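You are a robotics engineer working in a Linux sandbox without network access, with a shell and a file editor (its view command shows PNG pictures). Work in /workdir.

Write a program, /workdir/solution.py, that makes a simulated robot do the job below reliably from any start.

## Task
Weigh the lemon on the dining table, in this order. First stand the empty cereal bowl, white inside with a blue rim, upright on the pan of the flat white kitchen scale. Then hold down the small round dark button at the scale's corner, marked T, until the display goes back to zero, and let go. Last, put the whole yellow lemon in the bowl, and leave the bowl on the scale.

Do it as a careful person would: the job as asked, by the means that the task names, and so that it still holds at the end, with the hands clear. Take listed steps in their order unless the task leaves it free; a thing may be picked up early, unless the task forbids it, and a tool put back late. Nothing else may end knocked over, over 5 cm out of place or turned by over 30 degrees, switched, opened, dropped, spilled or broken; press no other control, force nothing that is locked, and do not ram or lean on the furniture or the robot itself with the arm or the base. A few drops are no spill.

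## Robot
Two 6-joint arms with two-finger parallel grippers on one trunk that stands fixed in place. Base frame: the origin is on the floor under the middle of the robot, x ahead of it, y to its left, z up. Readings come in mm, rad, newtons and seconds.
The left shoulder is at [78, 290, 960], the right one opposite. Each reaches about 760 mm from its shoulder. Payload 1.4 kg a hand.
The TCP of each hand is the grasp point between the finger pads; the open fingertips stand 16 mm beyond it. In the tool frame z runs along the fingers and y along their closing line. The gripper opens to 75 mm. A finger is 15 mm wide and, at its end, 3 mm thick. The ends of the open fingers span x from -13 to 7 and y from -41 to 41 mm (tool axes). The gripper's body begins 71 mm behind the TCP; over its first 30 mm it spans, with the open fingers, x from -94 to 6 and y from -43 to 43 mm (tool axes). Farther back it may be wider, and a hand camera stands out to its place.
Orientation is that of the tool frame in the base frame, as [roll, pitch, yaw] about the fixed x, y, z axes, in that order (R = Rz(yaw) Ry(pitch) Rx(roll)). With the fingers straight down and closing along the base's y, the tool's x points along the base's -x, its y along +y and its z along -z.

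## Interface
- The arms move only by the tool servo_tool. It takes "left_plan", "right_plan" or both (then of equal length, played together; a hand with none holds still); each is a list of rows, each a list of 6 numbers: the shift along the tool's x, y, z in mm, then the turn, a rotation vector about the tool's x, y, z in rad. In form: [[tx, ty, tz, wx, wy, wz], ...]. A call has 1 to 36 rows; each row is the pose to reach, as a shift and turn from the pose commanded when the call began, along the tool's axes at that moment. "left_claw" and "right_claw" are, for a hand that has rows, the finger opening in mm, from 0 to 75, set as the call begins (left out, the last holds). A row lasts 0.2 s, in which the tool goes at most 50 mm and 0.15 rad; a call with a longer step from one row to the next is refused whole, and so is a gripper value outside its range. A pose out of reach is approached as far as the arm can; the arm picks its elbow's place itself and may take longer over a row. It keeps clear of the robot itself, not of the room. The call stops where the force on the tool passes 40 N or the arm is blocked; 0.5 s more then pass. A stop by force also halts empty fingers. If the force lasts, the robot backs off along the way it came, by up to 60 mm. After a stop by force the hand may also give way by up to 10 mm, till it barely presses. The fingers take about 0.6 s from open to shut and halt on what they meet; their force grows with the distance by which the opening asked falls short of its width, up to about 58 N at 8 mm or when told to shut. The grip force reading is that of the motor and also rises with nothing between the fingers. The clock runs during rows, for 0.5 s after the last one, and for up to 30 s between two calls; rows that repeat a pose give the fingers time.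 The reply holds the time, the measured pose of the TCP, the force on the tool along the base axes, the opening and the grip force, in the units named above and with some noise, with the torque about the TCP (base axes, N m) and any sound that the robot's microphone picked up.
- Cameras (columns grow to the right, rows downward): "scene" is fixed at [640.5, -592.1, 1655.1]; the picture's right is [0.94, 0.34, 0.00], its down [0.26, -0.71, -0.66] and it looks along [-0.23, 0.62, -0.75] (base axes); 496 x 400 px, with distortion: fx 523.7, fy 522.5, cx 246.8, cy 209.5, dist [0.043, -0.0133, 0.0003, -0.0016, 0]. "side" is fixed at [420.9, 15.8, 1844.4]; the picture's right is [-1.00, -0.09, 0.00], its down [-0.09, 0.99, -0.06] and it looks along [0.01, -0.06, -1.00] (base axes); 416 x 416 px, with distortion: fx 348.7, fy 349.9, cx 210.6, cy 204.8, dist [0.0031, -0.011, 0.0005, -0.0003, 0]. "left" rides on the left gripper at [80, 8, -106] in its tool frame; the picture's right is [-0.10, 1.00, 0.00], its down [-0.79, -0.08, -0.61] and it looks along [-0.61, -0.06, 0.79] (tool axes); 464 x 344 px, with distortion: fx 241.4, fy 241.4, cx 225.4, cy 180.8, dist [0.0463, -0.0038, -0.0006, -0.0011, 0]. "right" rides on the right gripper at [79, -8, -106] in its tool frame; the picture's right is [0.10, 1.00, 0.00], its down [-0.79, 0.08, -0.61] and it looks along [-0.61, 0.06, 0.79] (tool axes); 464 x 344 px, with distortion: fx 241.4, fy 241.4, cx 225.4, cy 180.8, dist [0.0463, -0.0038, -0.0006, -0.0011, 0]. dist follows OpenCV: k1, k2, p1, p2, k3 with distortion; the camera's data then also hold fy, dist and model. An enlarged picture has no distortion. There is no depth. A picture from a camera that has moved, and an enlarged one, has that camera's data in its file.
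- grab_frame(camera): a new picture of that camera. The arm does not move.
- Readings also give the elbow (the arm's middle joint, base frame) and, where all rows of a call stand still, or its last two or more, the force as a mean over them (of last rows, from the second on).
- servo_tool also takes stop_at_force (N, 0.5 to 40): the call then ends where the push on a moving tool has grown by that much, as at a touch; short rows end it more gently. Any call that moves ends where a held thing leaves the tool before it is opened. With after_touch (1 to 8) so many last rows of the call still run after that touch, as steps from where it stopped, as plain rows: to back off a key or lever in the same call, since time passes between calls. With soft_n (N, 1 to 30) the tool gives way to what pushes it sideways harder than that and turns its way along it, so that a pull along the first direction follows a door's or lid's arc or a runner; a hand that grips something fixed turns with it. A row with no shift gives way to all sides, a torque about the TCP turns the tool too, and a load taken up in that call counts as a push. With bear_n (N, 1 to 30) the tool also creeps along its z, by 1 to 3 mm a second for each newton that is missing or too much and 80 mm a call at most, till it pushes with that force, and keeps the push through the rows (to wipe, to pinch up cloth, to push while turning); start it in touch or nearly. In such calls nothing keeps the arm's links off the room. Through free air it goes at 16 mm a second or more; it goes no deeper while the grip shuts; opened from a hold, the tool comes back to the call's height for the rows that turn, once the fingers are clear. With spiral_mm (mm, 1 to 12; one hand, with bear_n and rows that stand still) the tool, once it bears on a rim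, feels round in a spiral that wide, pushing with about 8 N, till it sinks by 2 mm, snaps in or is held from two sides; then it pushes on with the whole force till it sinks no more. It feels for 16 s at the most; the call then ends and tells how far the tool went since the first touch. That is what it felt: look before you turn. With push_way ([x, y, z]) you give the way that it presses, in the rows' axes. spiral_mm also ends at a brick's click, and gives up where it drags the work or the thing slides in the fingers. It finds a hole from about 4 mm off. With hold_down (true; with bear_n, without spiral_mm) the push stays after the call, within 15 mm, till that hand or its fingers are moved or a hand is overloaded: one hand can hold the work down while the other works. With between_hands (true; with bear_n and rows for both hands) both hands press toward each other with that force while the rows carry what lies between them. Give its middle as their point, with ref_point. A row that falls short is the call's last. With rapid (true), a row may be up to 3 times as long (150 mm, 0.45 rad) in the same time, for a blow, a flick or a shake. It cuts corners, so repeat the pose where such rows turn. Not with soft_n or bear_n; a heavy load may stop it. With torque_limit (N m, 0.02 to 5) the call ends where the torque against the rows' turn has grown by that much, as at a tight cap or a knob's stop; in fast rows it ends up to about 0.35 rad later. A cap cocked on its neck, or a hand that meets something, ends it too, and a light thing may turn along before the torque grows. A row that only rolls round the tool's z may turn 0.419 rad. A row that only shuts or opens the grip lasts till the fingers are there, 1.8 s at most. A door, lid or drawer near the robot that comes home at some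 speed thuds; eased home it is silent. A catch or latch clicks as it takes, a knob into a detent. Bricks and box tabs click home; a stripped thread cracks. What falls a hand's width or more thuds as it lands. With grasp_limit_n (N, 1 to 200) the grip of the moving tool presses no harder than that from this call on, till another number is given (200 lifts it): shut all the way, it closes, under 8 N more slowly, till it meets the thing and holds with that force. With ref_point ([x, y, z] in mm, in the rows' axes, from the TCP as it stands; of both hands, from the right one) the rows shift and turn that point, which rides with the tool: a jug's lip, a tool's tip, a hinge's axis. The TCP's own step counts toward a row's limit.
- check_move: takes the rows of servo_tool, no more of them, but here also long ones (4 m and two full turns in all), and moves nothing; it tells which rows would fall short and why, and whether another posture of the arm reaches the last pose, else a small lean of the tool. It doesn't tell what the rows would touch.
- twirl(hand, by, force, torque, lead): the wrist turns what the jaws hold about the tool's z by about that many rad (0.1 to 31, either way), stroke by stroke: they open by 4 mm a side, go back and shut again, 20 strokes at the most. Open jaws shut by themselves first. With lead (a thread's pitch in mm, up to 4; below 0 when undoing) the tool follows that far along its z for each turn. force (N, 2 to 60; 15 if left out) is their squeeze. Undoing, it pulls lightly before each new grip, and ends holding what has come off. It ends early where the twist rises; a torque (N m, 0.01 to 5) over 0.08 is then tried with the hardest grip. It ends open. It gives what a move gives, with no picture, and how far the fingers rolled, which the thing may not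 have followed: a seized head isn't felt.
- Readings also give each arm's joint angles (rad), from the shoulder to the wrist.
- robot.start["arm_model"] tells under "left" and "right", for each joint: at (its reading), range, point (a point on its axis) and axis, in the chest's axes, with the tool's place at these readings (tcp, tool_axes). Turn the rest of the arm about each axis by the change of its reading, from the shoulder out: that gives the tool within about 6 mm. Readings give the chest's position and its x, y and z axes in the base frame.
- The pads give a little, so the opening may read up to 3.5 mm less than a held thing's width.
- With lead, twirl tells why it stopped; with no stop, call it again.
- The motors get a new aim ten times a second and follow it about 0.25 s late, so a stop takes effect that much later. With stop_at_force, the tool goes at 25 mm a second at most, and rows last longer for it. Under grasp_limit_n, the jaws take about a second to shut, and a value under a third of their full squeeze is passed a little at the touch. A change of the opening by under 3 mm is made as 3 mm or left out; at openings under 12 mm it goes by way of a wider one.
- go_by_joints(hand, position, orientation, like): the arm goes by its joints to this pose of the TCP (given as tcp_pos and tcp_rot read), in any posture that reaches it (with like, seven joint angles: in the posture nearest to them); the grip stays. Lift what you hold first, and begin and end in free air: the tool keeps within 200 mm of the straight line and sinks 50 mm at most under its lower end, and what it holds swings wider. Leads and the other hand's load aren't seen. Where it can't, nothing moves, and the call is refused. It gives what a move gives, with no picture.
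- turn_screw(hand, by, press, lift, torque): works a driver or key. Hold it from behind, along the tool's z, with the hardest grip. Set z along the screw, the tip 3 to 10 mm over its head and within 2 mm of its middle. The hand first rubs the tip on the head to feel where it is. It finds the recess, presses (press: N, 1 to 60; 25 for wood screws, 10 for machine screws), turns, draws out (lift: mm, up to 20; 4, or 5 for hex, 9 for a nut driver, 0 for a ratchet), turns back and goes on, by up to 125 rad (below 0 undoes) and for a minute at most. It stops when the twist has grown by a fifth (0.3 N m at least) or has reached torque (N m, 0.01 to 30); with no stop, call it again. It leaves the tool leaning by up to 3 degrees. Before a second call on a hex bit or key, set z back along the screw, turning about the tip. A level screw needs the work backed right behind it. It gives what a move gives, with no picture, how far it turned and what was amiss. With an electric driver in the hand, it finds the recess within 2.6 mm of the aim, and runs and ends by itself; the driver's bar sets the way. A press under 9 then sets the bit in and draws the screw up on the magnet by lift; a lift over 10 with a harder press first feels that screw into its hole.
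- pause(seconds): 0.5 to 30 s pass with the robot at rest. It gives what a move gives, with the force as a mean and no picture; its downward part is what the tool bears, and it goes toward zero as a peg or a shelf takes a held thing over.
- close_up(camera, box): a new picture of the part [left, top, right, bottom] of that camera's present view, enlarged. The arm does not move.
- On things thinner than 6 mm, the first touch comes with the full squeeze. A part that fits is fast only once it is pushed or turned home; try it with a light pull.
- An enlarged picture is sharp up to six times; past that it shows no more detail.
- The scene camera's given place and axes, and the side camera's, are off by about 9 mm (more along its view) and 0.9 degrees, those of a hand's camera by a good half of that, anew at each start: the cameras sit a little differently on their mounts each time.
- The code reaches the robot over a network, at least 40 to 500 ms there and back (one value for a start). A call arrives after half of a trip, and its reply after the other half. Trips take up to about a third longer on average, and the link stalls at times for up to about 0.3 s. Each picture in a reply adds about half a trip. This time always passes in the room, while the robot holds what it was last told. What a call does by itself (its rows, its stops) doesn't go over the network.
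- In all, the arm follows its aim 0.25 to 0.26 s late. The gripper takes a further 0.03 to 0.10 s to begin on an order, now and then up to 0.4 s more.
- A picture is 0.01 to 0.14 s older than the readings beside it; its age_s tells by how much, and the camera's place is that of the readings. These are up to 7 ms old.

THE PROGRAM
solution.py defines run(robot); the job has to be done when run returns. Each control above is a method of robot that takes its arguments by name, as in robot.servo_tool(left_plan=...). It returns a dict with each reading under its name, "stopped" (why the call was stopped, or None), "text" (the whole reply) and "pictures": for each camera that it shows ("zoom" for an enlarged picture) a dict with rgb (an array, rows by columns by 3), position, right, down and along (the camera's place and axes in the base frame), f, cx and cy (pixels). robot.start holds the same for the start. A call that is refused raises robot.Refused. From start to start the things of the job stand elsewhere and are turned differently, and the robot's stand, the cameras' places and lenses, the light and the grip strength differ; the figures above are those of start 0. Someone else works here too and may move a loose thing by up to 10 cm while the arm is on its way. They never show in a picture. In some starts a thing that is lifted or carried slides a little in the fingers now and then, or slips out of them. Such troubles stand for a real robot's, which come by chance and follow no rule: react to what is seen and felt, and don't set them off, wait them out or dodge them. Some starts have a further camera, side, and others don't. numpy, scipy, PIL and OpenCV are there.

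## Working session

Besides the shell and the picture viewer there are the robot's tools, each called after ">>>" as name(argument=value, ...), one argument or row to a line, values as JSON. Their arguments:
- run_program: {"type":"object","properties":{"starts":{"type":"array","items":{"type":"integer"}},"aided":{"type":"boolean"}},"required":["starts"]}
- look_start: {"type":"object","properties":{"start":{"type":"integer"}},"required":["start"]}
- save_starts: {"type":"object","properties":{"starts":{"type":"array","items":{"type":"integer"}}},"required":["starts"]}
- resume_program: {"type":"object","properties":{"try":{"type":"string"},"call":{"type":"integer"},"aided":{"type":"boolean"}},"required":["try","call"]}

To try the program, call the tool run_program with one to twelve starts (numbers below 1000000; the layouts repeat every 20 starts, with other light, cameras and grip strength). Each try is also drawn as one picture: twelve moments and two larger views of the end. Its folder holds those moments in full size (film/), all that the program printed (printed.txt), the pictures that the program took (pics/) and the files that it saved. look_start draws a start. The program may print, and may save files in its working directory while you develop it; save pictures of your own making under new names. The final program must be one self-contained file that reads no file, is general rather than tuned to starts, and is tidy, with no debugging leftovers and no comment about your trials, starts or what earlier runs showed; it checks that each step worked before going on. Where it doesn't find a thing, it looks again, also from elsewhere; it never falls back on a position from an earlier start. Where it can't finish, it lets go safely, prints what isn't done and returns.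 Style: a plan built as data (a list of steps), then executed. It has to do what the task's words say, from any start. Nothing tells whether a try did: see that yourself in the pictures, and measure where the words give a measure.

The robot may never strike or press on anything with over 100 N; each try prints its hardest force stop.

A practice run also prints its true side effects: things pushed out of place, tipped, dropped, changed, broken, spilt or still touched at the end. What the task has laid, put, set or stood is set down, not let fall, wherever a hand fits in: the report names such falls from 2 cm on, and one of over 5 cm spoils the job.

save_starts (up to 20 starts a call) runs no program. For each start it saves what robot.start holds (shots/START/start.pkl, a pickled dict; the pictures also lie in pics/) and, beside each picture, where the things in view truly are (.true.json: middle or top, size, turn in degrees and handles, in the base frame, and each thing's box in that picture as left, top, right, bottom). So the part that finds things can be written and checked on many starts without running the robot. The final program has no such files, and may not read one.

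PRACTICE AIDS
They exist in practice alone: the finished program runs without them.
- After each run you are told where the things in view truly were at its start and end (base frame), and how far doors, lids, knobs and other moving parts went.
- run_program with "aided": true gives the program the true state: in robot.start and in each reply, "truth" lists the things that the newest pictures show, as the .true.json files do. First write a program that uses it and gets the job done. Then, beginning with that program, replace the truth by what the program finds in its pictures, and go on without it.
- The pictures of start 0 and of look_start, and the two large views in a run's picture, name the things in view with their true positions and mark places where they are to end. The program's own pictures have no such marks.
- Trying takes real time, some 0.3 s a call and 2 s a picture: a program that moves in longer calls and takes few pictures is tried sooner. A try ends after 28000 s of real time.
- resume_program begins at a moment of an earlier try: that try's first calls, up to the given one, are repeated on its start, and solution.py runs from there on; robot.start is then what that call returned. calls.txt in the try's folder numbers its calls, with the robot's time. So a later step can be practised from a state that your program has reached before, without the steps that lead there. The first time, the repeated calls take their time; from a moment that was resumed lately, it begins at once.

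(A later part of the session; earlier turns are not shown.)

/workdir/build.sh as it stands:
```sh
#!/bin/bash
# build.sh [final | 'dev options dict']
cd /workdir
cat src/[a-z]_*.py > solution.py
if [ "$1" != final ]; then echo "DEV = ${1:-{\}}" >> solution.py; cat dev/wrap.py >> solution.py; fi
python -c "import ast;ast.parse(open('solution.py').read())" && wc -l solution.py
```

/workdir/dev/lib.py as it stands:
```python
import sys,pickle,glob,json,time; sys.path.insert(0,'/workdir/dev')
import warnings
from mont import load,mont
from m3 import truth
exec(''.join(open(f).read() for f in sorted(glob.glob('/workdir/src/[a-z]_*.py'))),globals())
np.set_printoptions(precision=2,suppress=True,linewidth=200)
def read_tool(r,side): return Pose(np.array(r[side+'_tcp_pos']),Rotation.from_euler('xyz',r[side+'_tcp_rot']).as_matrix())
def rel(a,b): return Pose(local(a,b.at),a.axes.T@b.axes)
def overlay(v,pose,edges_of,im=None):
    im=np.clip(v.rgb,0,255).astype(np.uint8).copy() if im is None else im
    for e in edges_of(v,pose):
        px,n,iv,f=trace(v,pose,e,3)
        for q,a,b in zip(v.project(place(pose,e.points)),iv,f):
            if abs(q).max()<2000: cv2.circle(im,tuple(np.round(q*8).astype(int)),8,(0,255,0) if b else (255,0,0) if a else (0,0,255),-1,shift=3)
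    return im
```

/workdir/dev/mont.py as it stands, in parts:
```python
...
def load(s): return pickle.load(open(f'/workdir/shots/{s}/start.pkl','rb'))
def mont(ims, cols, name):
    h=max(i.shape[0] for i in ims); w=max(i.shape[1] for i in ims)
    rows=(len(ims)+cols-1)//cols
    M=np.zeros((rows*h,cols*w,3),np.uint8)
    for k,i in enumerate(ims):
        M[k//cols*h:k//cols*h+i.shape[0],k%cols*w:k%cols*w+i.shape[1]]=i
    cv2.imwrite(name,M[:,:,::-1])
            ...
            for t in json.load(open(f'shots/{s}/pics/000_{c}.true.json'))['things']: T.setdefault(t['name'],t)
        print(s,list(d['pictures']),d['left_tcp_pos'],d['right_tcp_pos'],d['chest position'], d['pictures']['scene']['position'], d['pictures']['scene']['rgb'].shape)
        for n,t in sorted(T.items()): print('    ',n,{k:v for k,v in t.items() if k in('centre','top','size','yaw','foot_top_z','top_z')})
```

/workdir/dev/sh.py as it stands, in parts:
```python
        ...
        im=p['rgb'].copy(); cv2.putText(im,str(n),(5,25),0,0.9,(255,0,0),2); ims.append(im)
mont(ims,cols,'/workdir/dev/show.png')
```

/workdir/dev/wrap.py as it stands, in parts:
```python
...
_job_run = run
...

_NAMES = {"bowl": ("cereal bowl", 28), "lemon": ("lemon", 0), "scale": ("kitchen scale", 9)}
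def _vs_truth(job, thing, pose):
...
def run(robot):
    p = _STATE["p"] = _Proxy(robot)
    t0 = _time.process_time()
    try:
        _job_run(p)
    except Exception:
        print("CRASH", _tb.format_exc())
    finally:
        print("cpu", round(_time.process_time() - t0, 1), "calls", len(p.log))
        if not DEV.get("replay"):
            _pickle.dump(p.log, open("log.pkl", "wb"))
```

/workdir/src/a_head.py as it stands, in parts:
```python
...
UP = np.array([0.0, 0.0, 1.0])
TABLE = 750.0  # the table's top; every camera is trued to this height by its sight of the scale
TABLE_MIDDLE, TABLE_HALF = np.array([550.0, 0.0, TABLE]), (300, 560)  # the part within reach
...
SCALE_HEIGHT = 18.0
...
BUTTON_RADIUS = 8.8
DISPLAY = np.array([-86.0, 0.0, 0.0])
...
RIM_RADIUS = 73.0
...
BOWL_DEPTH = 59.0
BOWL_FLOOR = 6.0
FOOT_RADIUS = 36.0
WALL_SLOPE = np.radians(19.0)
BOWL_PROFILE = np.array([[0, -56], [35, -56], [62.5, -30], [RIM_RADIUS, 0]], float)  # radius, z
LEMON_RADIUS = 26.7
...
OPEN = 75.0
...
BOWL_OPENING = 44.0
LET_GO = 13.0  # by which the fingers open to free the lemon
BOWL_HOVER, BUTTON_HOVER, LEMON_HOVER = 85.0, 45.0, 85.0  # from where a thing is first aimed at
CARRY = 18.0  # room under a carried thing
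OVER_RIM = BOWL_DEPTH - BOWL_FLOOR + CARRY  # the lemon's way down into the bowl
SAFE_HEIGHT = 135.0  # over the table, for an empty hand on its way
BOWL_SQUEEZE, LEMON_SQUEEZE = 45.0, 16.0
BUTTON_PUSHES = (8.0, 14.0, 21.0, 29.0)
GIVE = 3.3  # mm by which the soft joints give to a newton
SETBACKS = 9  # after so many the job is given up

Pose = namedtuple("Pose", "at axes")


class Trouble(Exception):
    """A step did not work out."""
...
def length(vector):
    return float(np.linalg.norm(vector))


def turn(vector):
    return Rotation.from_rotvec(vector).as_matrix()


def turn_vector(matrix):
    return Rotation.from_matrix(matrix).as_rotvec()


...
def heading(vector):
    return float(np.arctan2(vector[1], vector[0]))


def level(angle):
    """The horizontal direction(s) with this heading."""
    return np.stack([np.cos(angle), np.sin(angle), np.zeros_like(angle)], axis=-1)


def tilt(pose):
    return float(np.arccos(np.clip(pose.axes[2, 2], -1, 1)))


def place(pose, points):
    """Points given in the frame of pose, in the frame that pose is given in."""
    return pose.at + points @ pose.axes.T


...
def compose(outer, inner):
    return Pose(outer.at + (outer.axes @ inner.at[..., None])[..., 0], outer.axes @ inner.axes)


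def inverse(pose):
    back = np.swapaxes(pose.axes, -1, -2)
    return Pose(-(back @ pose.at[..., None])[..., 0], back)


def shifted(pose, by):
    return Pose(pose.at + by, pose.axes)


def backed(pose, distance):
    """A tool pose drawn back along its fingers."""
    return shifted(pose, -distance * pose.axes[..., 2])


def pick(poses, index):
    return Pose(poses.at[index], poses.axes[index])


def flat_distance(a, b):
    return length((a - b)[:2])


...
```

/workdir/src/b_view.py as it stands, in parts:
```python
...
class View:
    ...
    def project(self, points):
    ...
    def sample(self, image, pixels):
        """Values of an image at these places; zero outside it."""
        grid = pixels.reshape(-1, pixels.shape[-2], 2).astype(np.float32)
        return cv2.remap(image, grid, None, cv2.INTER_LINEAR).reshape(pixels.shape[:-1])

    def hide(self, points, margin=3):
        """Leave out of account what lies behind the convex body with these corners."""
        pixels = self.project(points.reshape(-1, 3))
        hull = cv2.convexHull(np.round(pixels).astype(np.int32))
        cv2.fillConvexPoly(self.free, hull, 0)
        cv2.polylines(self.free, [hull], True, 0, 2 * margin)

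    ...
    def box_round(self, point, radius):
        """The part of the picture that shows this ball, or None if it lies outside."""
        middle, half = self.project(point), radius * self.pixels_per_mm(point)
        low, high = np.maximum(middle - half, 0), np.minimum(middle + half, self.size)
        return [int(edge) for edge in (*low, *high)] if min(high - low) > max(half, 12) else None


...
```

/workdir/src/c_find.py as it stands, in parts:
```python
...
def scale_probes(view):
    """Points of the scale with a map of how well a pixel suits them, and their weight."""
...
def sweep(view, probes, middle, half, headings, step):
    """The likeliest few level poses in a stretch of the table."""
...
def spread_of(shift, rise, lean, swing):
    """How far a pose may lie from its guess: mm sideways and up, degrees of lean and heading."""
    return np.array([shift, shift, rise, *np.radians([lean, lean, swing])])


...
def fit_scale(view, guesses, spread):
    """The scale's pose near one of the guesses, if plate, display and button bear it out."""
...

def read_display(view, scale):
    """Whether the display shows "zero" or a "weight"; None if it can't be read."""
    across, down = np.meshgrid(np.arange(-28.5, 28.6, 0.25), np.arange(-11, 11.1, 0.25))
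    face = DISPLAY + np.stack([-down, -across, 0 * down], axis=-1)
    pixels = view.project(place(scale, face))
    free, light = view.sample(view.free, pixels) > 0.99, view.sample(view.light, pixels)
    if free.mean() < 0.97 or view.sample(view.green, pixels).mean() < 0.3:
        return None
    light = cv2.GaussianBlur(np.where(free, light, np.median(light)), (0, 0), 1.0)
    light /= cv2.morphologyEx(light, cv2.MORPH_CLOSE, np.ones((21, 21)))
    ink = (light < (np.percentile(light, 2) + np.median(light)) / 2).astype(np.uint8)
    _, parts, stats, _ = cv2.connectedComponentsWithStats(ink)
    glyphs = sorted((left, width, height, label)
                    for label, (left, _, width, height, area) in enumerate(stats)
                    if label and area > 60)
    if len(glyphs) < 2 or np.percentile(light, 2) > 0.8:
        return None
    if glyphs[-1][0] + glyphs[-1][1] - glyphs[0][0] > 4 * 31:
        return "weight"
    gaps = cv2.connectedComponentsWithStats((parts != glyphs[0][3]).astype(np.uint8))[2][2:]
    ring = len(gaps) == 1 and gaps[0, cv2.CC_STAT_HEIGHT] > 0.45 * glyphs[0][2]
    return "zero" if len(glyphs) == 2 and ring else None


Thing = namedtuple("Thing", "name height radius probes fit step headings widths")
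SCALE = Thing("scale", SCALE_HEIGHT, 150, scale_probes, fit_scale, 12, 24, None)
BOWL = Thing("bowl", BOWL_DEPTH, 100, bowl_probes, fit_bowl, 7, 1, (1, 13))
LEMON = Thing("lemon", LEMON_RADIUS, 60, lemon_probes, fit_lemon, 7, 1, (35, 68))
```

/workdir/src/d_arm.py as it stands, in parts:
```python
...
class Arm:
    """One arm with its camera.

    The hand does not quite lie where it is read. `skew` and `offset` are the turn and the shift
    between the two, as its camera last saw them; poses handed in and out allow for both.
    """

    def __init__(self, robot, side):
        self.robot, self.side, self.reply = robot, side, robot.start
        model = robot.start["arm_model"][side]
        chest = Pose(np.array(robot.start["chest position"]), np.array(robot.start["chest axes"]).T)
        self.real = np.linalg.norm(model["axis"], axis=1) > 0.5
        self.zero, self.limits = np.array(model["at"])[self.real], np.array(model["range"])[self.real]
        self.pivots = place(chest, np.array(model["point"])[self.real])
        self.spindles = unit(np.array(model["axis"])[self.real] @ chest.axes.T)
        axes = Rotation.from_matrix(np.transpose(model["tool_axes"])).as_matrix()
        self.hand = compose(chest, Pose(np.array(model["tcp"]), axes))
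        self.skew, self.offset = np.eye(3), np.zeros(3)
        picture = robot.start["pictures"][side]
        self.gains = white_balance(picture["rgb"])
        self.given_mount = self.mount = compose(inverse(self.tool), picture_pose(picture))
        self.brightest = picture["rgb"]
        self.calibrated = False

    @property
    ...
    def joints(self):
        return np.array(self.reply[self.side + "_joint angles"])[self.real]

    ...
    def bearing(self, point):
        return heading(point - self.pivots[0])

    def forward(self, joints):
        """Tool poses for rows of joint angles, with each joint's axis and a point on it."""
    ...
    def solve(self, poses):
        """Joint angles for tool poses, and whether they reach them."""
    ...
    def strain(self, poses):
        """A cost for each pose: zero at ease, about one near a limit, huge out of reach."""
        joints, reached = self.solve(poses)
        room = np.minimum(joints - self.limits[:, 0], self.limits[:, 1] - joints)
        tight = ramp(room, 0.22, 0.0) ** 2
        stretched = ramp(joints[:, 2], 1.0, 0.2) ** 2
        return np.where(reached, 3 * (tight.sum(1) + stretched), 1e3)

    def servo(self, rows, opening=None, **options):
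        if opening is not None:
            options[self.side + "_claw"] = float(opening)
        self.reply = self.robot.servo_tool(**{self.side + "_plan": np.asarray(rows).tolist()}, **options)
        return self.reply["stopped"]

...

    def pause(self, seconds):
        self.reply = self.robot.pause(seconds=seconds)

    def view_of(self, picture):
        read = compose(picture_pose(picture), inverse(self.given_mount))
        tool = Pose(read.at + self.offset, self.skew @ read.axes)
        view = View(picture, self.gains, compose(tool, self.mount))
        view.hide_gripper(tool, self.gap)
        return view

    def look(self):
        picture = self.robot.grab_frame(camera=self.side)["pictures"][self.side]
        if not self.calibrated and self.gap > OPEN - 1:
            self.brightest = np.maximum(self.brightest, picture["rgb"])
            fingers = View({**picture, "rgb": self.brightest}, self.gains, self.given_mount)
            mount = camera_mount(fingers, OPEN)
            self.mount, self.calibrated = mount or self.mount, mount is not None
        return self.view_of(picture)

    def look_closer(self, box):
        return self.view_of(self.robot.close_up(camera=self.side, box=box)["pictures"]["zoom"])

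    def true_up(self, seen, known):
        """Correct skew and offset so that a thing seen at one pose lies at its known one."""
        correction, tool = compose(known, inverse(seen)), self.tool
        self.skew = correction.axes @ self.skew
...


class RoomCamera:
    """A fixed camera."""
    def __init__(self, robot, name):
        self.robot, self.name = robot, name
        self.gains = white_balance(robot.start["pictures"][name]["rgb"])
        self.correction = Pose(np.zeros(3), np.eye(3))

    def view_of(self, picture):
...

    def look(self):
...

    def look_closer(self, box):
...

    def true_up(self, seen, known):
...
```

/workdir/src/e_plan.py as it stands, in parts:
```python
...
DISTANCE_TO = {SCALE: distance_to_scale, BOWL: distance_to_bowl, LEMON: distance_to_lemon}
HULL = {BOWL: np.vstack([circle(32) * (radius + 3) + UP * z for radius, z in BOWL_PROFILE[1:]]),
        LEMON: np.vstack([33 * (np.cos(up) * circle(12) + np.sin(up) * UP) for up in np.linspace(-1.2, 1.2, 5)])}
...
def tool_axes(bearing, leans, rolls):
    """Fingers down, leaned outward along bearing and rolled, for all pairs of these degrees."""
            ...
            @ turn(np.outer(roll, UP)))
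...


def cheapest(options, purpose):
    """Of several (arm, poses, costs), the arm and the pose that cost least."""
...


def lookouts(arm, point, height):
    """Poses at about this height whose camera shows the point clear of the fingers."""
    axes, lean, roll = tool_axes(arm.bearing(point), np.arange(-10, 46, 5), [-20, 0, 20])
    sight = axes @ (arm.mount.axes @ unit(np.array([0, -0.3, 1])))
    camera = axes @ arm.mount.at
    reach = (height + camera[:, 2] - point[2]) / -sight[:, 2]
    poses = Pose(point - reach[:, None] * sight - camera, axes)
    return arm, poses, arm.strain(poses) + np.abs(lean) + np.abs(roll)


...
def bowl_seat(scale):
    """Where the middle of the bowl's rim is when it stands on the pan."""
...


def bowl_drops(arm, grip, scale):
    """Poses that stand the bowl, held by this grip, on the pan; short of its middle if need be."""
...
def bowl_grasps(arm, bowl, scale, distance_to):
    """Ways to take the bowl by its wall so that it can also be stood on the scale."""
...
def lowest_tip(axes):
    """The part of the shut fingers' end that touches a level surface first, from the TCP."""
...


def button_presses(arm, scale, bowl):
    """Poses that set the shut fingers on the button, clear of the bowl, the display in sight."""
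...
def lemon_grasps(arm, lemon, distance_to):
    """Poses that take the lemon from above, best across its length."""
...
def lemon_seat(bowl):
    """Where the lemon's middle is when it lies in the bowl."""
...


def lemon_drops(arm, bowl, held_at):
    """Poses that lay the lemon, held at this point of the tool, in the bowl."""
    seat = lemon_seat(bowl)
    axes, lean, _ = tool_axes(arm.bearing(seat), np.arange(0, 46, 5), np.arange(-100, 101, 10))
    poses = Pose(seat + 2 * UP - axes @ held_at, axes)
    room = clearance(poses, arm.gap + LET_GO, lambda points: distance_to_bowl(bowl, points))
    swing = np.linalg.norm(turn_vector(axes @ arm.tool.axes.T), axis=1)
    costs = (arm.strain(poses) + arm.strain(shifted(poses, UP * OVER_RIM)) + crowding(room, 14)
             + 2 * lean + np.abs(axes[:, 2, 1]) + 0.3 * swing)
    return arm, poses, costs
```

```bash
cd /workdir; cp -r src src_v1; python - <<'E'
import re
def sub(path, old, new):
    s=open(path).read(); assert s.count(old)==1,(path,old,s.count(old)); open(path,'w').write(s.replace(old,new))
def between(path, a, b, new):
    s=open(path).read(); i=s.index(a); j=s.index(b,i) if b else len(s); open(path,'w').write(s[:i]+new+s[j:])

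# ---- head
sub('src/a_head.py','''BUTTON_PUSHES = (8.0, 14.0, 21.0, 29.0)
GIVE = 3.3  # mm by which the soft joints give to a newton
''','''BUTTON_PUSHES = (7.0, 12.0, 18.0, 26.0)
STIFFNESS = 1000.0 * np.array([80, 80, 80, 10, 10, 10])  # of the joints, in N mm a rad
''')
sub('src/a_head.py','FOOT_RADIUS = 36.0\n','BOWL_WEIGHT = 3.0\n')
sub('src/a_head.py','''Pose = namedtuple("Pose", "at axes")
''','''Pose = namedtuple("Pose", "at axes")
ORIGIN = Pose(np.zeros(3), np.eye(3))
''')
sub('src/a_head.py','''def flat_distance(a, b):''','''def turn_apart(a, b):
    return length(turn_vector(a.axes @ b.axes.T))


def line(start, end, pace):
    """Poses from start to end, at most so many mm or a like turn apart."""
    way, swing = end.at - start.at, turn_vector(end.axes @ start.axes.T)
    count = int(max(length(way) / pace, length(swing) / min(0.1, pace / 200))) + 1
    shares = np.arange(1, count + 1)[:, None] / count
    return Pose(start.at + shares * way, turn(shares * swing) @ start.axes)


def flat_distance(a, b):''')

# ---- finding
between('src/c_find.py','def read_display(view, scale):',None,'''def read_display(view, scale):
    """Whether the display shows "zero" or a "weight"; None if it can't be read.

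    The text is centred, so only a weight of several digits puts ink near the display's ends.
    """
    across, down = np.meshgrid(np.arange(-27.5, 27.6, 0.25), np.arange(-10, 10.1, 0.25))
    pixels = view.project(place(scale, DISPLAY + np.stack([-down, -across, 0 * down], axis=-1)))
    free, light = view.sample(view.free, pixels) > 0.99, view.sample(view.light, pixels)
    if free.mean() < 0.85:
        return None
    light = cv2.GaussianBlur(np.where(free, light, np.median(light)), (0, 0), 1.2)
    depth = cv2.morphologyEx(light, cv2.MORPH_BLACKHAT, np.ones((19, 19)))
    stroke = np.percentile(depth, 97)
    if stroke < 0.15 * np.median(light):
        return None
    _, parts, stats, _ = cv2.connectedComponentsWithStats((depth > 0.45 * stroke).astype(np.uint8))
    glyphs = sorted((left, height, label) for label, (left, _, _, height, area) in enumerate(stats)
                    if label and area > 150 and height > 24)
    ink = np.isin(parts, [label for _, _, label in glyphs])
    if (ink & (np.abs(across) > 16)).sum() > 100:
        return "weight"
    if len(glyphs) != 2:
        return None
    _, height, label = glyphs[0]
    holes = cv2.connectedComponentsWithStats(np.pad(parts != label, 1, constant_values=1).astype(np.uint8))
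    tallest = holes[2][2:, cv2.CC_STAT_HEIGHT].max(initial=0)
    return "zero" if tallest > 0.45 * height else None


Thing = namedtuple("Thing", "name height radius probes fit step headings rise widths")
SCALE = Thing("scale", SCALE_HEIGHT, 150, scale_probes, fit_scale, 12, 24, 12, None)
BOWL = Thing("bowl", BOWL_DEPTH, 100, bowl_probes, fit_bowl, 7, 1, 10, (1, 13))
LEMON = Thing("lemon", LEMON_RADIUS, 60, lemon_probes, fit_lemon, 7, 1, 2, (35, 68))
''')

# ---- arm
sub('src/d_arm.py','''    between the two, as its camera last saw them; poses handed in and out allow for both.
''','''    between the two, as its camera last saw them; poses handed in and out allow for both.
    `lead` is how far the arm aims beyond the tool to make its soft joints bear a force.
''')
sub('src/d_arm.py','''        self.skew, self.offset = np.eye(3), np.zeros(3)
''','''        self.skew, self.offset, self.lead = np.eye(3), np.zeros(3), ORIGIN
''')
sub('src/d_arm.py','''        self.calibrated = False
''','''        self.calibrated = self.clicked = False
''')
between('src/d_arm.py','    def servo(self, rows','    def pause(self','''    def eased(self, pose):
        """The pose, with the fingers leaned outward as far as its reach calls for."""
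        leans = np.radians(np.arange(0, 41, 4))
        axes = turn(np.outer(leans, np.cross(level(self.bearing(pose.at)), UP))) @ pose.axes
        poses = Pose(np.tile(pose.at, (len(leans), 1)), axes)
        return pick(poses, (self.strain(poses) + 8 * leans).argmin())

    def as_read(self, pose):
        return Pose(pose.at - self.offset, self.skew.T @ pose.axes)

    def servo(self, steps, opening=None, **options):
        """Run through poses given from the present aim, one a row, and rest at the last."""
        rows = np.hstack([steps.at, turn_vector(steps.axes)]).tolist()
        options[self.side + "_plan"] = rows + rows[-1:]
        if opening is not None:
            options[self.side + "_claw"] = float(opening)
        self.reply = self.robot.servo_tool(**options)
        self.clicked |= "click" in self.reply.get("heard", "")
        if self.reply["stopped"]:
            self.lead = ORIGIN
            raise Trouble(f"the {self.side} arm {self.reply['stopped']}")

    def steer(self, origin, aims, **options):
        for first in range(0, len(aims.at), 35):
            part = pick(aims, slice(first, first + 35))
            self.servo(compose(inverse(origin), part), **options)
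            origin = pick(part, -1)

    def follow(self, path, **options):
        """Take the tool through these poses."""
        self.steer(*(compose(self.as_read(poses), self.lead) for poses in (self.tool, path)), **options)
        if "out of reach" in self.reply["text"] and length(self.tool.at - path.at[-1]) > 20:
            raise Trouble(f"a place is out of the {self.side} arm's reach")

    def bear(self, point, force):
        """Keep the tool in place and have it exert this force at this point."""
        _, (spindles,), (pivots,) = self.forward(self.joints[None])
        give = np.cross(spindles, point - pivots) @ force / STIFFNESS
        poses = self.as_read(self.forward(np.array([self.joints, self.joints + give]))[0])
        before, self.lead = self.lead, compose(inverse(pick(poses, 0)), pick(poses, 1))
        self.steer(before, line(before, self.lead, 6))

    def relax(self):
        if self.lead is not ORIGIN:
            before, self.lead = self.lead, ORIGIN
            self.steer(before, line(before, ORIGIN, 6))

    def move(self, target, pace=20.0, **options):
        """Go straight to a pose, at so many mm a row."""
        self.follow(line(self.tool, target, pace), **options)

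    def settle(self, target, within, pace=12.0):
        """Go to a pose, and make up for what the soft joints fall short."""
        for _ in range(3):
            if length(self.tool.at - target.at) > within or turn_apart(self.tool, target) > 0.04:
                self.move(target, pace)

    def travel(self, target, pace=30.0, **options):
        """Swing to a pose joint by joint, no lower on the way than at either end."""
        (goal,), (reached,) = self.solve(target)
        if not reached:
            raise Trouble(f"a place is out of the {self.side} arm's reach")
        shares = np.linspace(0, 1, 241)[:, None]
        path = self.forward(self.joints + shares * (goal - self.joints))[0]
        path.at[:] += (1 - shares) * (self.tool.at - path.at[0])
        path.at[:, 2] = np.maximum(path.at[:, 2], min(self.tool.at[2], target.at[2]))
        swings = turn_vector(path.axes[1:] @ path.axes[:-1].transpose(0, 2, 1))
        stride = np.linalg.norm([np.diff(path.at, axis=0) / pace, swings / 0.1], axis=2).max()
        count = int(240 * stride) + 1
        self.follow(pick(path, np.round(np.arange(1, count + 1) * 240 / count).astype(int)), **options)

    def grip(self, opening, force=200):
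        self.servo(Pose(np.zeros((6, 3)), np.tile(np.eye(3), (6, 1, 1))), opening, grasp_limit_n=force)

''')
sub('src/d_arm.py','self.correction = Pose(np.zeros(3), np.eye(3))','self.correction = ORIGIN')
E
cat > src/f_job.py <<'E'

# ---------------------------------------------------------------- the job

Hold = namedtuple("Hold", "thing grip way")  # the tool's pose in the thing's frame; poses passed


def standing(pose, height):
    """The level pose at this height over the table that has the place and heading of pose."""
    return Pose(np.array([*pose.at[:2], TABLE + height]), turn(UP * heading(pose.axes[:, 0])))


def search(eye, thing, middle, half):
    """Look for a thing in a stretch of the table, and at each likely spot more closely."""
    view = eye.look()
    headings = np.linspace(0, 2 * np.pi, thing.headings, endpoint=False)
    middle = np.array([*middle[:2], TABLE + thing.height])
    for guess in sweep(view, thing.probes(view), middle, half, headings, thing.step):
        box, sight = view.box_round(guess.at, thing.radius), view.camera.at - guess.at
        guesses = [guess, shifted(guess, sight * SCALE_HEIGHT / sight[2])]
        pose = box and thing.fit(eye.look_closer(box), guesses, spread_of(15, thing.rise, 4, 8))
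        if pose:
            return pose
    return None


class Job:
    """What is known of the table, with the actions and checks that the plan is made of."""

    def __init__(self, robot):
        self.arms = [Arm(robot, side) for side in ("left", "right")]
        self.cameras = [RoomCamera(robot, name) for name in ("scene", "side")
                        if name in robot.start["pictures"]]
        self.arm = self.arms[0]
        self.known, self.trued, self.parked = {}, set(), set()
        self.hold = None
        self.presses, self.tared = 0, False

    # ---- moving about

    def rise(self):
        """Draw the hand at work back along its fingers to a safe height."""
        arm, tool = self.arm, self.arm.tool
        short = TABLE + SAFE_HEIGHT - tool.at[2]
        if short > 20:
            arm.move(arm.eased(backed(tool, short / max(-tool.axes[2, 2], 0.7))))

    def park(self, arm):
        if arm not in self.parked:
            self.arm, outward = arm, np.sign(arm.pivots[0, 1])
            self.rise()
            spot = np.array([*arm.pivots[0, :2], TABLE]) + [230, 50 * outward, 215]
            arm.travel(Pose(spot, tool_axes(arm.bearing(spot), [10], [0])[0][0]), opening=OPEN)
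            self.parked.add(arm)

    def clear_hands(self):
        for arm in sorted(self.arms, key=lambda arm: arm is not self.arm):
            self.park(arm)

    def approach(self, arm, hover, opening):
        """Bring an empty hand to a pose from above, with the other one out of its way."""
        for other in self.arms:
            if other is not arm:
                self.park(other)
        self.arm = arm
        self.parked.discard(arm)
        self.rise()
        above = shifted(hover, UP * max(0.0, TABLE + SAFE_HEIGHT - hover.at[2]))
        arm.travel(arm.eased(above), opening=opening)
        arm.settle(hover, within=7)

    def room(self, *things):
        """A function that tells how far points are from the table and these things on it."""
        def distance_to(points):
            distances = [DISTANCE_TO[thing](self.known[thing], points) for thing in things]
            return np.min([points[..., 2] - TABLE, *distances], axis=0)
        return distance_to

    # ---- seeing

    def find(self, thing):
        """Look for a thing with the fixed cameras, and then with a hand's camera from above."""
        for camera in self.cameras:
            pose = search(camera, thing, TABLE_MIDDLE, TABLE_HALF)
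            if pose:
                return camera, pose
        for ahead, aside in ((0, 0), (0, 1), (0, -1), (1, 0.5), (1, -0.5), (-1, 0.5), (-1, -0.5)):
            spot = TABLE_MIDDLE + [130 * ahead, 280 * aside, 0]
            arm, hover = cheapest([lookouts(arm, spot, 220) for arm in self.arms], "look round")
            self.approach(arm, hover, OPEN)
            pose = search(arm, thing, spot, (200, 200))
            if pose:
                return arm, pose
        raise Trouble(f"the {thing.name} is nowhere to be seen")

    def survey(self):
        self.clear_hands()
        if SCALE not in self.known:
            self.trued.clear()
            eye, seen = self.find(SCALE)
            self.known = {SCALE: standing(seen, SCALE_HEIGHT)}
            for camera in self.cameras:
                sighted = seen if camera is eye else search(camera, SCALE, seen.at, (60, 60))
                if sighted:
                    camera.true_up(sighted, self.known[SCALE])
        for thing in (BOWL, LEMON):
            if thing not in self.known:
                self.known[thing] = self.find(thing)[1]

    def pose_of(self, thing):
        if self.hold and self.hold.thing is thing:
            return compose(self.arm.tool, inverse(self.hold.grip))
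        return self.known[thing]

    def hand_view(self, *hidden):
        view = self.arm.look()
        for thing in hidden:
            view.hide(place(self.pose_of(thing), HULL[thing]))
        return view

    def seek(self, thing, view, spread):
        """A thing's pose in a hand's picture: where it is expected, or else near there."""
        guess = self.known[thing]
        pose = thing.fit(view, [guess], spread)
        if pose is None:
            guesses = sweep(view, thing.probes(view), guess.at, (130, 130),
                            [heading(guess.axes[:, 0])], thing.step)
            pose = thing.fit(view, guesses, spread)
        return pose

    def sight(self, thing):
        """Bring a thing's place up to date. Gives how far that is from the last one."""
        pose = self.seek(thing, self.hand_view(), spread_of(20, thing.rise, 4, 1))
        before = self.known.pop(thing)
        if pose is None:
            raise Trouble(f"the {thing.name} is not where it was")
        self.known[thing] = pose
        return length(pose.at - before.at)

    def sight_scale(self):
        """True the arm up by the scale, which serves as the landmark. Tells if it was seen."""
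        known, first = self.known[SCALE], self.arm not in self.trued
        hidden = [thing for thing in (BOWL, LEMON) if thing in self.known]
        spread = spread_of(25, 20, 4, 6) if first else spread_of(8, 8, 2, 2)
        seen = self.seek(SCALE, self.hand_view(*hidden), spread)
        if seen is None:
            return False
        shift, swing = (65, 12) if first else (32, 7)
        if length(seen.at - known.at) > shift or turn_apart(seen, known) > np.radians(swing):
            self.known.clear()
            raise Trouble("the scale has been moved")
        self.arm.true_up(seen, known)
        return True

    def look_till(self, arm, satisfied):
        """Take a hand from one view of the scale's front to another, till it has seen enough."""
        for ahead, aside, height in ((-35, 0, 150), (-40, 50, 180), (-70, -45, 130), (-100, 0, 210)):
            spot = place(self.known[SCALE], np.array([ahead, aside, 0]))
            self.approach(arm, cheapest([lookouts(arm, spot, height)], "see the scale")[1], OPEN)
            result = satisfied()
            if result:
                return result
        return None

    def get_bearings(self, arm):
        """Before its first task, an arm looks at its own fingers and at the scale."""
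        if arm not in self.trued:
            if not self.look_till(arm, lambda: self.sight_scale() and arm.calibrated):
                self.known.clear()
                raise Trouble(f"the {arm.side} hand's camera can't make out the scale and the fingers")
            self.trued.add(arm)

    def display(self):
        """What the display shows to the hand's camera."""
        view = self.hand_view(BOWL)
        scale = self.seek(SCALE, view, spread_of(8, 8, 2, 2))
        box = scale and view.box_round(place(scale, DISPLAY), 45)
        return box and read_display(self.arm.look_closer(box), scale)

    # ---- taking hold

    def line_up(self, thing, options, opening):
        """Come down toward a thing in stages, looking at it anew at each. Gives the grasp."""
        for _ in range(4):
            arm, grasp = cheapest([options(arm) for arm in self.arms], f"take the {thing.name}")
            self.get_bearings(arm)
            self.approach(arm, backed(grasp, HOVER), opening)
            for distance, leeway in ((HOVER, 20), (0.4 * HOVER, 10)):
                planned_for = self.known[thing]
                arm.settle(backed(grasp, distance), within=7)
                if self.sight(thing) > leeway:
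                    break
                if thing is BOWL:
                    grasp = compose(compose(self.known[thing], inverse(planned_for)), grasp)
                else:
                    grasp = shifted(grasp, self.known[thing].at - planned_for.at)
            else:
                return grasp
        raise Trouble(f"the {thing.name} does not stay put")

    def take(self, thing, options, opening, squeeze):
        grasp = self.line_up(thing, options, opening)
        arm = self.arm
        arm.settle(backed(grasp, 28), within=3)
        arm.move(grasp, pace=8, stop_at_force=30)
        arm.settle(grasp, within=3, pace=6)
        self.hold = Hold(thing, compose(inverse(self.known[thing]), arm.tool), [arm.tool])
        arm.grip(0, squeeze)
        if not self.holding():
            raise Trouble(f"the fingers missed the {thing.name}")

    def holding(self):
        least, most = self.hold.thing.widths
        return least < self.arm.gap < most

    def carry(self, target):
        """Move what is held: the bowl straight, so that it stays level, and the lemon by the joints."""
        (self.arm.move if self.hold.thing is BOWL else self.arm.travel)(target, pace=16)
        self.hold.way.append(target)

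    def check_hold(self):
        """See that the thing is still in the fingers, and how it lies there now."""
        arm, thing = self.arm, self.hold.thing
        if not self.holding():
            raise Trouble(f"the {thing.name} has slipped out")
        expected = self.pose_of(thing)
        spread = spread_of(6, 6, 8, 0.1) if thing is BOWL else spread_of(4, 4, 1, 1)
        seen = thing.fit(arm.look(), [expected], spread)
        if seen and length(seen.at - expected.at) < 35:
            self.hold = self.hold._replace(grip=compose(inverse(seen), arm.tool))

    def set_down(self, target):
        """Lower what is held, hand its weight over to what it stands on, and open the fingers."""
        arm, thing = self.arm, self.hold.thing
        arm.settle(shifted(target, UP * 10), within=3, pace=8)
        arm.settle(shifted(target, -UP), within=3, pace=4)
        arm.relax()
        self.known[thing] = self.pose_of(thing)
        self.let_go()

    def let_go(self):
        arm, thing = self.arm, self.hold.thing
        self.hold = None
        arm.grip(BOWL_OPENING if thing is BOWL else min(OPEN, max(arm.gap, 2 * LEMON_RADIUS) + LET_GO))

    def recover(self):
        """After a setback: put back what is held by the way it came, and draw the hand away."""
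        if self.hold:
            thing, (taken_at, *way) = self.hold.thing, self.hold.way
            try:
                if way and self.holding():
                    for pose in reversed(way):
                        self.carry(pose)
                    self.set_down(taken_at)
            finally:
                self.known.pop(thing, None)
                if self.hold:
                    self.let_go()
        self.arm.relax()
        self.rise()

    # ---- the bowl

    def take_bowl(self):
        def options(arm):
            return bowl_grasps(arm, self.known[BOWL], self.known[SCALE], self.room(SCALE, LEMON))

        self.take(BOWL, options, BOWL_OPENING, BOWL_SQUEEZE)

    def stand_bowl_on_pan(self):
        arm, scale, start = self.arm, self.known[SCALE], self.known[BOWL].at
        way = start + np.linspace(0, 1, 20)[:, None] * (bowl_seat(scale) - start)
        lemon_near = np.linalg.norm((way - self.known[LEMON].at)[:, :2], axis=1).min() < 105
        floor = TABLE + CARRY + (2 * LEMON_RADIUS if lemon_near else SCALE_HEIGHT)
        lifted = shifted(self.hold.way[0], UP * (floor + BOWL_DEPTH - start[2]))
        arm.bear(start, BOWL_WEIGHT * UP)
        self.carry(lifted)
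        arm.settle(lifted, within=6)
        self.check_hold()
        drop = cheapest([bowl_drops(arm, self.hold.grip, scale)], "stand the bowl on the pan")[1]
        seat = compose(drop, inverse(self.hold.grip))
        self.carry(shifted(drop, UP * (floor - scale.at[2])))
        self.check_hold()
        self.sight_scale()
        self.set_down(compose(seat, self.hold.grip))
        arm.move(arm.eased(backed(arm.tool, HOVER)), pace=14)
        self.sight(BOWL)

    def bowl_on_pan(self):
        if not {SCALE, BOWL} <= self.known.keys():
            return False
        bowl, seat = self.known[BOWL], bowl_seat(self.known[SCALE])
        return (flat_distance(bowl.at, seat) < (30 if self.tared else 21)
                and abs(bowl.at[2] - seat[2]) < 13 and tilt(bowl) < np.radians(9))

    # ---- the button

    def touch_button(self):
        """Set the shut fingers on the button."""
        scale, bowl = self.known[SCALE], self.known[BOWL]
        arm, press = cheapest([button_presses(arm, scale, bowl) for arm in self.arms], "press T")
        self.get_bearings(arm)
        self.approach(arm, shifted(press, UP * BUTTON_HOVER), 0)
        for height, within in ((BUTTON_HOVER, 7), (16, 3)):
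            arm.settle(shifted(press, UP * height), within, pace=8)
            if not self.sight_scale():
                self.trued.discard(arm)
                raise Trouble("the button is not to be seen")
        arm.clicked = False
        arm.settle(shifted(press, UP * 7), within=2, pace=4)
        arm.settle(press, within=2.5, pace=4)

    def hold_button(self):
        """Push till the button clicks, hold it down while watching the display, and let go.

        A scale may wait for the finger to leave before it shows the zero, so the hold has a
        time limit, and what counts is what the display shows afterwards.
        """
        arm, touch = self.arm, self.arm.tool
        self.presses += 1
        for push in BUTTON_PUSHES[:1 + self.presses]:
            arm.bear(touch.at + lowest_tip(touch.axes), -push * UP)
            if flat_distance(arm.tool.at, touch.at) > BUTTON_RADIUS:
                raise Trouble("the fingers have slid off the button")
            if arm.clicked:
                break
        for _ in range(2):
            arm.pause(2.5)
            if self.display() == "zero":
                break
        arm.relax()
        arm.move(shifted(arm.tool, UP * 35), pace=10)

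    def check_display(self):
        """See the zero; where glare or a finger hides it, from somewhere else."""
        self.arm.pause(2.5)
        shown = self.display() or self.look_till(self.arm, self.display)
        self.tared = shown == "zero"

    # ---- the lemon

    def take_lemon(self):
        def options(arm):
            return lemon_grasps(arm, self.known[LEMON], self.room(SCALE, BOWL))

        self.take(LEMON, options, OPEN, LEMON_SQUEEZE)

    def lay_lemon_in_bowl(self):
        arm = self.arm
        self.carry(arm.eased(shifted(arm.tool, UP * 1.5 * CARRY)))
        self.check_hold()
        options = lemon_drops(arm, self.known[BOWL], inverse(self.hold.grip).at)
        over = shifted(cheapest([options], "reach into the bowl")[1], UP * OVER_RIM)
        away = (arm.tool.at - over.at) * [1, 1, 0]
        beside = min(1.0, (RIM_RADIUS + LEMON_RADIUS + 30) / length(away))
        self.carry(arm.eased(shifted(over, beside * away)))
        self.carry(over)
        self.check_hold()
        bowl = self.seek(BOWL, self.hand_view(LEMON), spread_of(12, 5, 2, 1))
        self.known[BOWL] = bowl or self.known[BOWL]
        if not self.bowl_on_pan():
            raise Trouble("the bowl has left the pan")
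        self.set_down(Pose(lemon_seat(self.known[BOWL]) - over.axes @ inverse(self.hold.grip).at, over.axes))
        arm.move(shifted(arm.tool, UP * OVER_RIM), pace=12)
        self.sight(BOWL)
        self.sight(LEMON)

    def lemon_in_bowl(self):
        return ({BOWL, LEMON} <= self.known.keys()
                and flat_distance(self.known[LEMON].at, self.known[BOWL].at) < 55)


Step = namedtuple("Step", "goal actions done")
PLAN = [
    Step("find the scale, the bowl and the lemon",
         [Job.survey], lambda job: len(job.known) == 3),
    Step("stand the bowl on the scale",
         [Job.take_bowl, Job.stand_bowl_on_pan], Job.bowl_on_pan),
    Step("hold T till the display shows zero",
         [Job.touch_button, Job.hold_button, Job.check_display], lambda job: job.tared),
    Step("put the lemon in the bowl",
         [Job.take_lemon, Job.lay_lemon_in_bowl], Job.lemon_in_bowl),
    Step("take the hands away",
         [Job.clear_hands], lambda job: len(job.parked) == 2),
]


def attempt(robot, job, goal, actions):
    """Carry out some actions. Tells whether they ran to their end."""
    try:
        for action in actions:
            action(job)
    except (Trouble, robot.Refused) as trouble:
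        print(f"Setback in '{goal}': {trouble}")
        return False
    return True


def run(robot):
    """Always work on the first step whose result is not there, till there is none."""
    job = Job(robot)
    for _ in range(len(PLAN) + SETBACKS):
        step = next((step for step in PLAN if not step.done(job)), None)
        if step is None:
            break
        if not attempt(robot, job, step.goal, step.actions):
            attempt(robot, job, "let go", [Job.recover])
        elif not step.done(job):
            print(f"Setback in '{step.goal}': the result is not as it should be")
    attempt(robot, job, "take the hands away", [Job.clear_hands])
    undone = [step.goal for step in PLAN if not step.done(job)]
    print("Not done: " + "; ".join(undone) if undone else "Done: the lemon is being weighed in the bowl.")
E
python - <<'E'
def sub(path, old, new, n=1):
    s=open(path).read(); assert s.count(old)==n,(path,old,s.count(old)); open(path,'w').write(s.replace(old,new))
sub('/workdir/src/a_head.py','BOWL_HOVER, BUTTON_HOVER, LEMON_HOVER = 85.0, 45.0, 85.0  # from where a thing is first aimed at','HOVER, BUTTON_HOVER = 85.0, 45.0  # from how far a grasp and a press are first aimed')
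sub('/workdir/src/e_plan.py','BOWL_HOVER','HOVER'); sub('/workdir/src/e_plan.py','LEMON_HOVER','HOVER')
sub('/workdir/src/e_plan.py','"""Poses at about this height whose camera','"""Poses at this height over the table whose camera')
sub('/workdir/src/e_plan.py','reach = (height + camera','reach = (TABLE + height + camera')
sub('/workdir/src/e_plan.py','Pose(seat + 2 * UP - axes @ held_at, axes)','Pose(seat - axes @ held_at, axes)')
sub('/workdir/src/a_head.py','SETBACKS = 9 ','SETBACKS = 12 ')
E
cat > dev/t_disp.py <<'E'
from lib import *
# every hand picture of the logs that shows the display: rectified crop and verdict
ims=[]
for f in sorted(glob.glob('/workdir/runs/*/log.pkl')):
    if sys.argv[1:] and not any(a in f for a in sys.argv[1:]): continue
    L=pickle.load(open(f,'rb'))
    if len(L[0])!=3 or 'arm_model' not in L[0][2] or 'truth' not in L[0][2]: continue
    d=L[0][2]; S=Pose(np.array([t for t in d['truth'] if t['name']=='kitchen scale'][0]['centre'])+UP*9,np.eye(3))
    arms={s:Arm(type('R',(),{'start':d}),s) for s in ('left','right')}; k=0
    for n,(name,kw,r) in enumerate(L):
        if 'time' in r and 'left_tcp_pos' in r:
            for a in arms.values(): a.reply=r
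        if name=='grab_frame' and kw['camera'] in arms and arms[kw['camera']].gap<1:
            k+=1
            if k>10: break
            v=arms[kw['camera']].view_of(r['pictures'][kw['camera']])
            s=fit_scale(v,sweep(v,scale_probes(v),S.at,(60,60),[0],12),spread_of(25,20,4,8))
            if not s: print(f,n,'noscale'); continue
            res=read_display(v,s)
            across, down = np.meshgrid(np.arange(-32, 32, 0.25), np.arange(-14, 14, 0.25))
            px=v.project(place(s, DISPLAY + np.stack([-down, -across, 0 * down], axis=-1)))
            im=np.clip(cv2.remap(v.rgb,px.astype(np.float32),None,cv2.INTER_LINEAR),0,255).astype(np.uint8)
            cv2.putText(im,f"{f.split('/')[-2][2:]} {n} {res}",(2,12),0,0.45,(255,0,0),1); ims.append(im)
mont(ims,6,'/workdir/dev/show.png')
E
cd dev; python t_disp.py 005 009
```

```text
/workdir/runs/005_start1/log.pkl 76 noscale
```

View /workdir/dev/show.png

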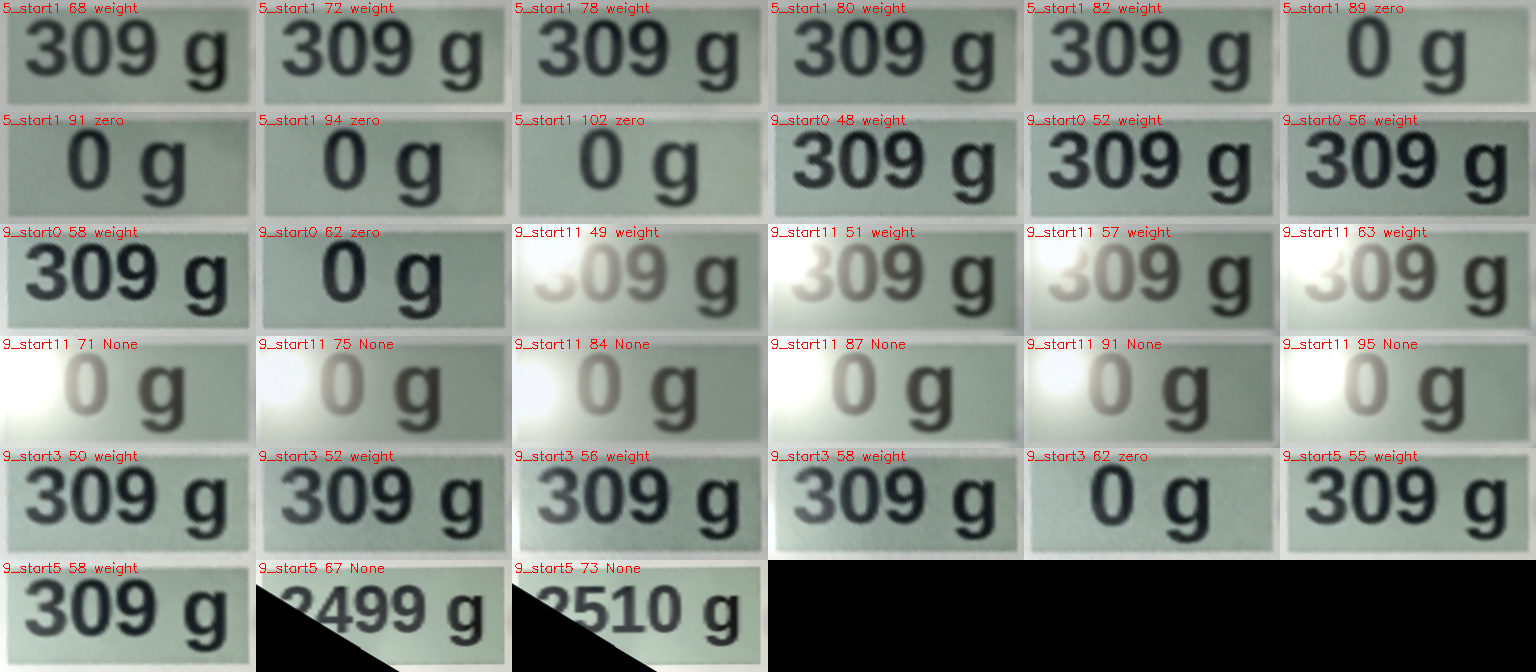

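```bash
cd /workdir; python - <<'E'
def sub(path, old, new, n=1):
    s=open(path).read(); assert s.count(old)==n,(path,old,s.count(old)); open(path,'w').write(s.replace(old,new))
sub('src/c_find.py','''    stroke = np.percentile(depth, 97)
    if stroke < 0.15 * np.median(light):
        return None
    _, parts, stats, _ = cv2.connectedComponentsWithStats((depth > 0.45 * stroke).astype(np.uint8))
''','''    stroke = np.maximum(cv2.dilate(depth, np.ones((13, 13))), 0.4 * np.percentile(depth, 97))
    inked = depth > np.maximum(0.5 * stroke, 0.06 * np.median(light))
    _, parts, stats, _ = cv2.connectedComponentsWithStats(inked.astype(np.uint8))
''')
sub('src/c_find.py','np.abs(across) > 16','np.abs(across) > 20')
s=open('dev/wrap.py').read()
s=s.replace('''        _job_run(p)
''','''        _job_run(p)
''')
open('dev/wrap.py','w').write(s)
E
cd dev; python t_disp.py 005 009; cat t_plan.py | head -60
```

```text
/workdir/runs/005_start1/log.pkl 76 noscale
from lib import *
class R: pass
for s in range(20):
    d=load(s);T=truth(s);r=R();r.start=d
    arms=[Arm(r,x) for x in('left','right')]
    scale=Pose(np.array(T['kitchen scale']['centre'])+UP*9,np.eye(3)); bowl=Pose(np.array(T['cereal bowl']['centre'])+UP*28,np.eye(3)); lemon=Pose(np.array(T['lemon']['centre']),np.eye(3))
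    goal=place(scale,PAN)+UP*59; on=Pose(goal,np.eye(3))
    def desc(opts):
        try: a,p=cheapest(opts,'x')
        except Trouble: return 'NONE',arms[0],arms[0].tool
        q=a.solve(p)[0][0]
        return f"{a.side[0]} c{min(o[2].min() for o in opts):.1f} ln{np.degrees(np.arccos(-p.axes[2,2])):.0f} xz{np.degrees(np.arcsin(p.axes[2,0])):.0f} q{q[[2,3,5]].round(1)}",a,p
    t0=time.time()
    tab=lambda P: np.minimum(P[...,2]-750,distance_to_scale(scale,P))
    b,a,pp=desc([bowl_grasps(a,bowl,scale,tab) for a in arms]); t1=time.time()
    grip=compose(inverse(bowl),pp)
    bd,a,pp=desc([bowl_drops(a,grip,scale)]); short=length(compose(pp,inverse(grip)).at-goal)
    p,a,pp=desc([button_presses(a,scale,on) for a in arms]); cl=clearance(pick(pp,None),0,lambda P:distance_to_bowl(on,P))
    dd=lambda P:np.minimum(tab(P),distance_to_bowl(on,P))
    l,a,pp=desc([lemon_grasps(a,lemon,dd) for a in arms]); cl2=clearance(pick(pp,None),75,dd)
    a.reply=dict(a.reply); a.reply[a.side+'_finger_gap']=52
    dr,a,pp=desc([lemon_drops(a,on,LEMON_PAD,pp.axes)]); cl3=clearance(pick(pp,None),65,lambda P:distance_to_bowl(on,P))
    print(s,'B',b,'>',bd,round(short),'| T',p,cl.round(),'| L',l,cl2.round(),'| D',dr,cl3.round(),f'{t1-t0:.1f}')
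print([desc([lookouts(a,scale.at,900)])[0] for a in arms])
```

View /workdir/dev/show.png

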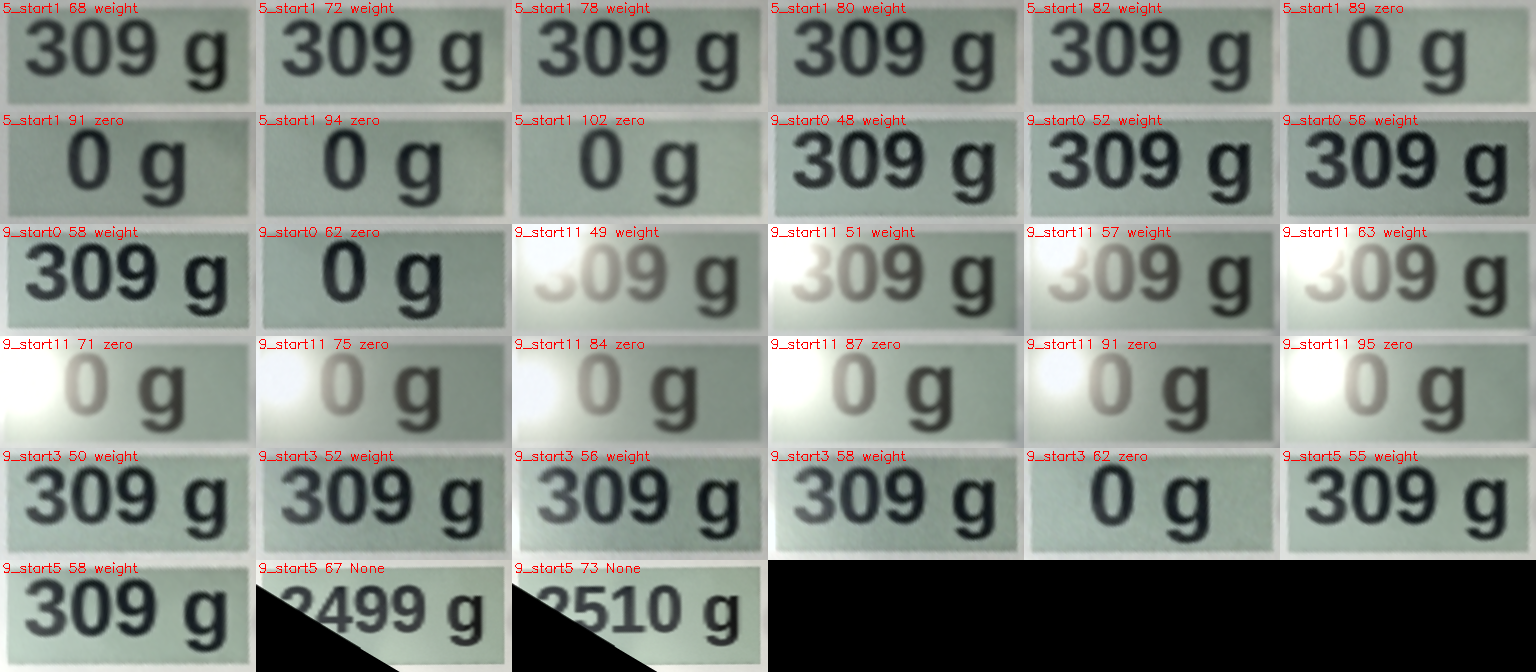

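```bash
cd /workdir; python - <<'E'
def sub(path, old, new, n=1):
    s=open(path).read(); assert s.count(old)==n,(path,old,s.count(old)); open(path,'w').write(s.replace(old,new))
sub('src/c_find.py','    if len(glyphs) != 2:\n','    if len(glyphs) != 2 or across[ink].max() < 11:\n')
E
./build.sh; cd dev; python - <<'E'
from lib import *
d=load(0)
class R:
    start=d
    def servo_tool(self,**k):
        print({a:(np.array(b)[-1],len(b)) if 'plan' in a else b for a,b in k.items()}); return {**d,'stopped':None,'text':''}
a=Arm(R(),'left'); a.bear(a.tool.at,-7*UP); a.move(shifted(a.tool,UP*30)); a.relax(); a.grip(0,45); a.travel(a.eased(shifted(a.tool,np.array([300,0,-50]))),opening=3)
E
```

```text
1479 solution.py
{'left_plan': (array([-3.8 ,  0.74, 11.45, -0.02,  0.01,  0.  ]), 4)}
{'left_plan': (array([  0.08,   0.5 , -30.  ,  -0.  ,   0.  ,  -0.  ]), 3)}
{'left_plan': (array([  3.88,  -0.51, -11.44,   0.02,  -0.01,  -0.  ]), 4)}
{'grasp_limit_n': 45, 'left_plan': (array([0., 0., 0., 0., 0., 0.]), 7), 'left_claw': 0.0}
{'left_plan': (array([-299.8 ,    0.66,   51.2 ,    0.15,   -0.54,    0.  ]), 12), 'left_claw': 3.0}
```

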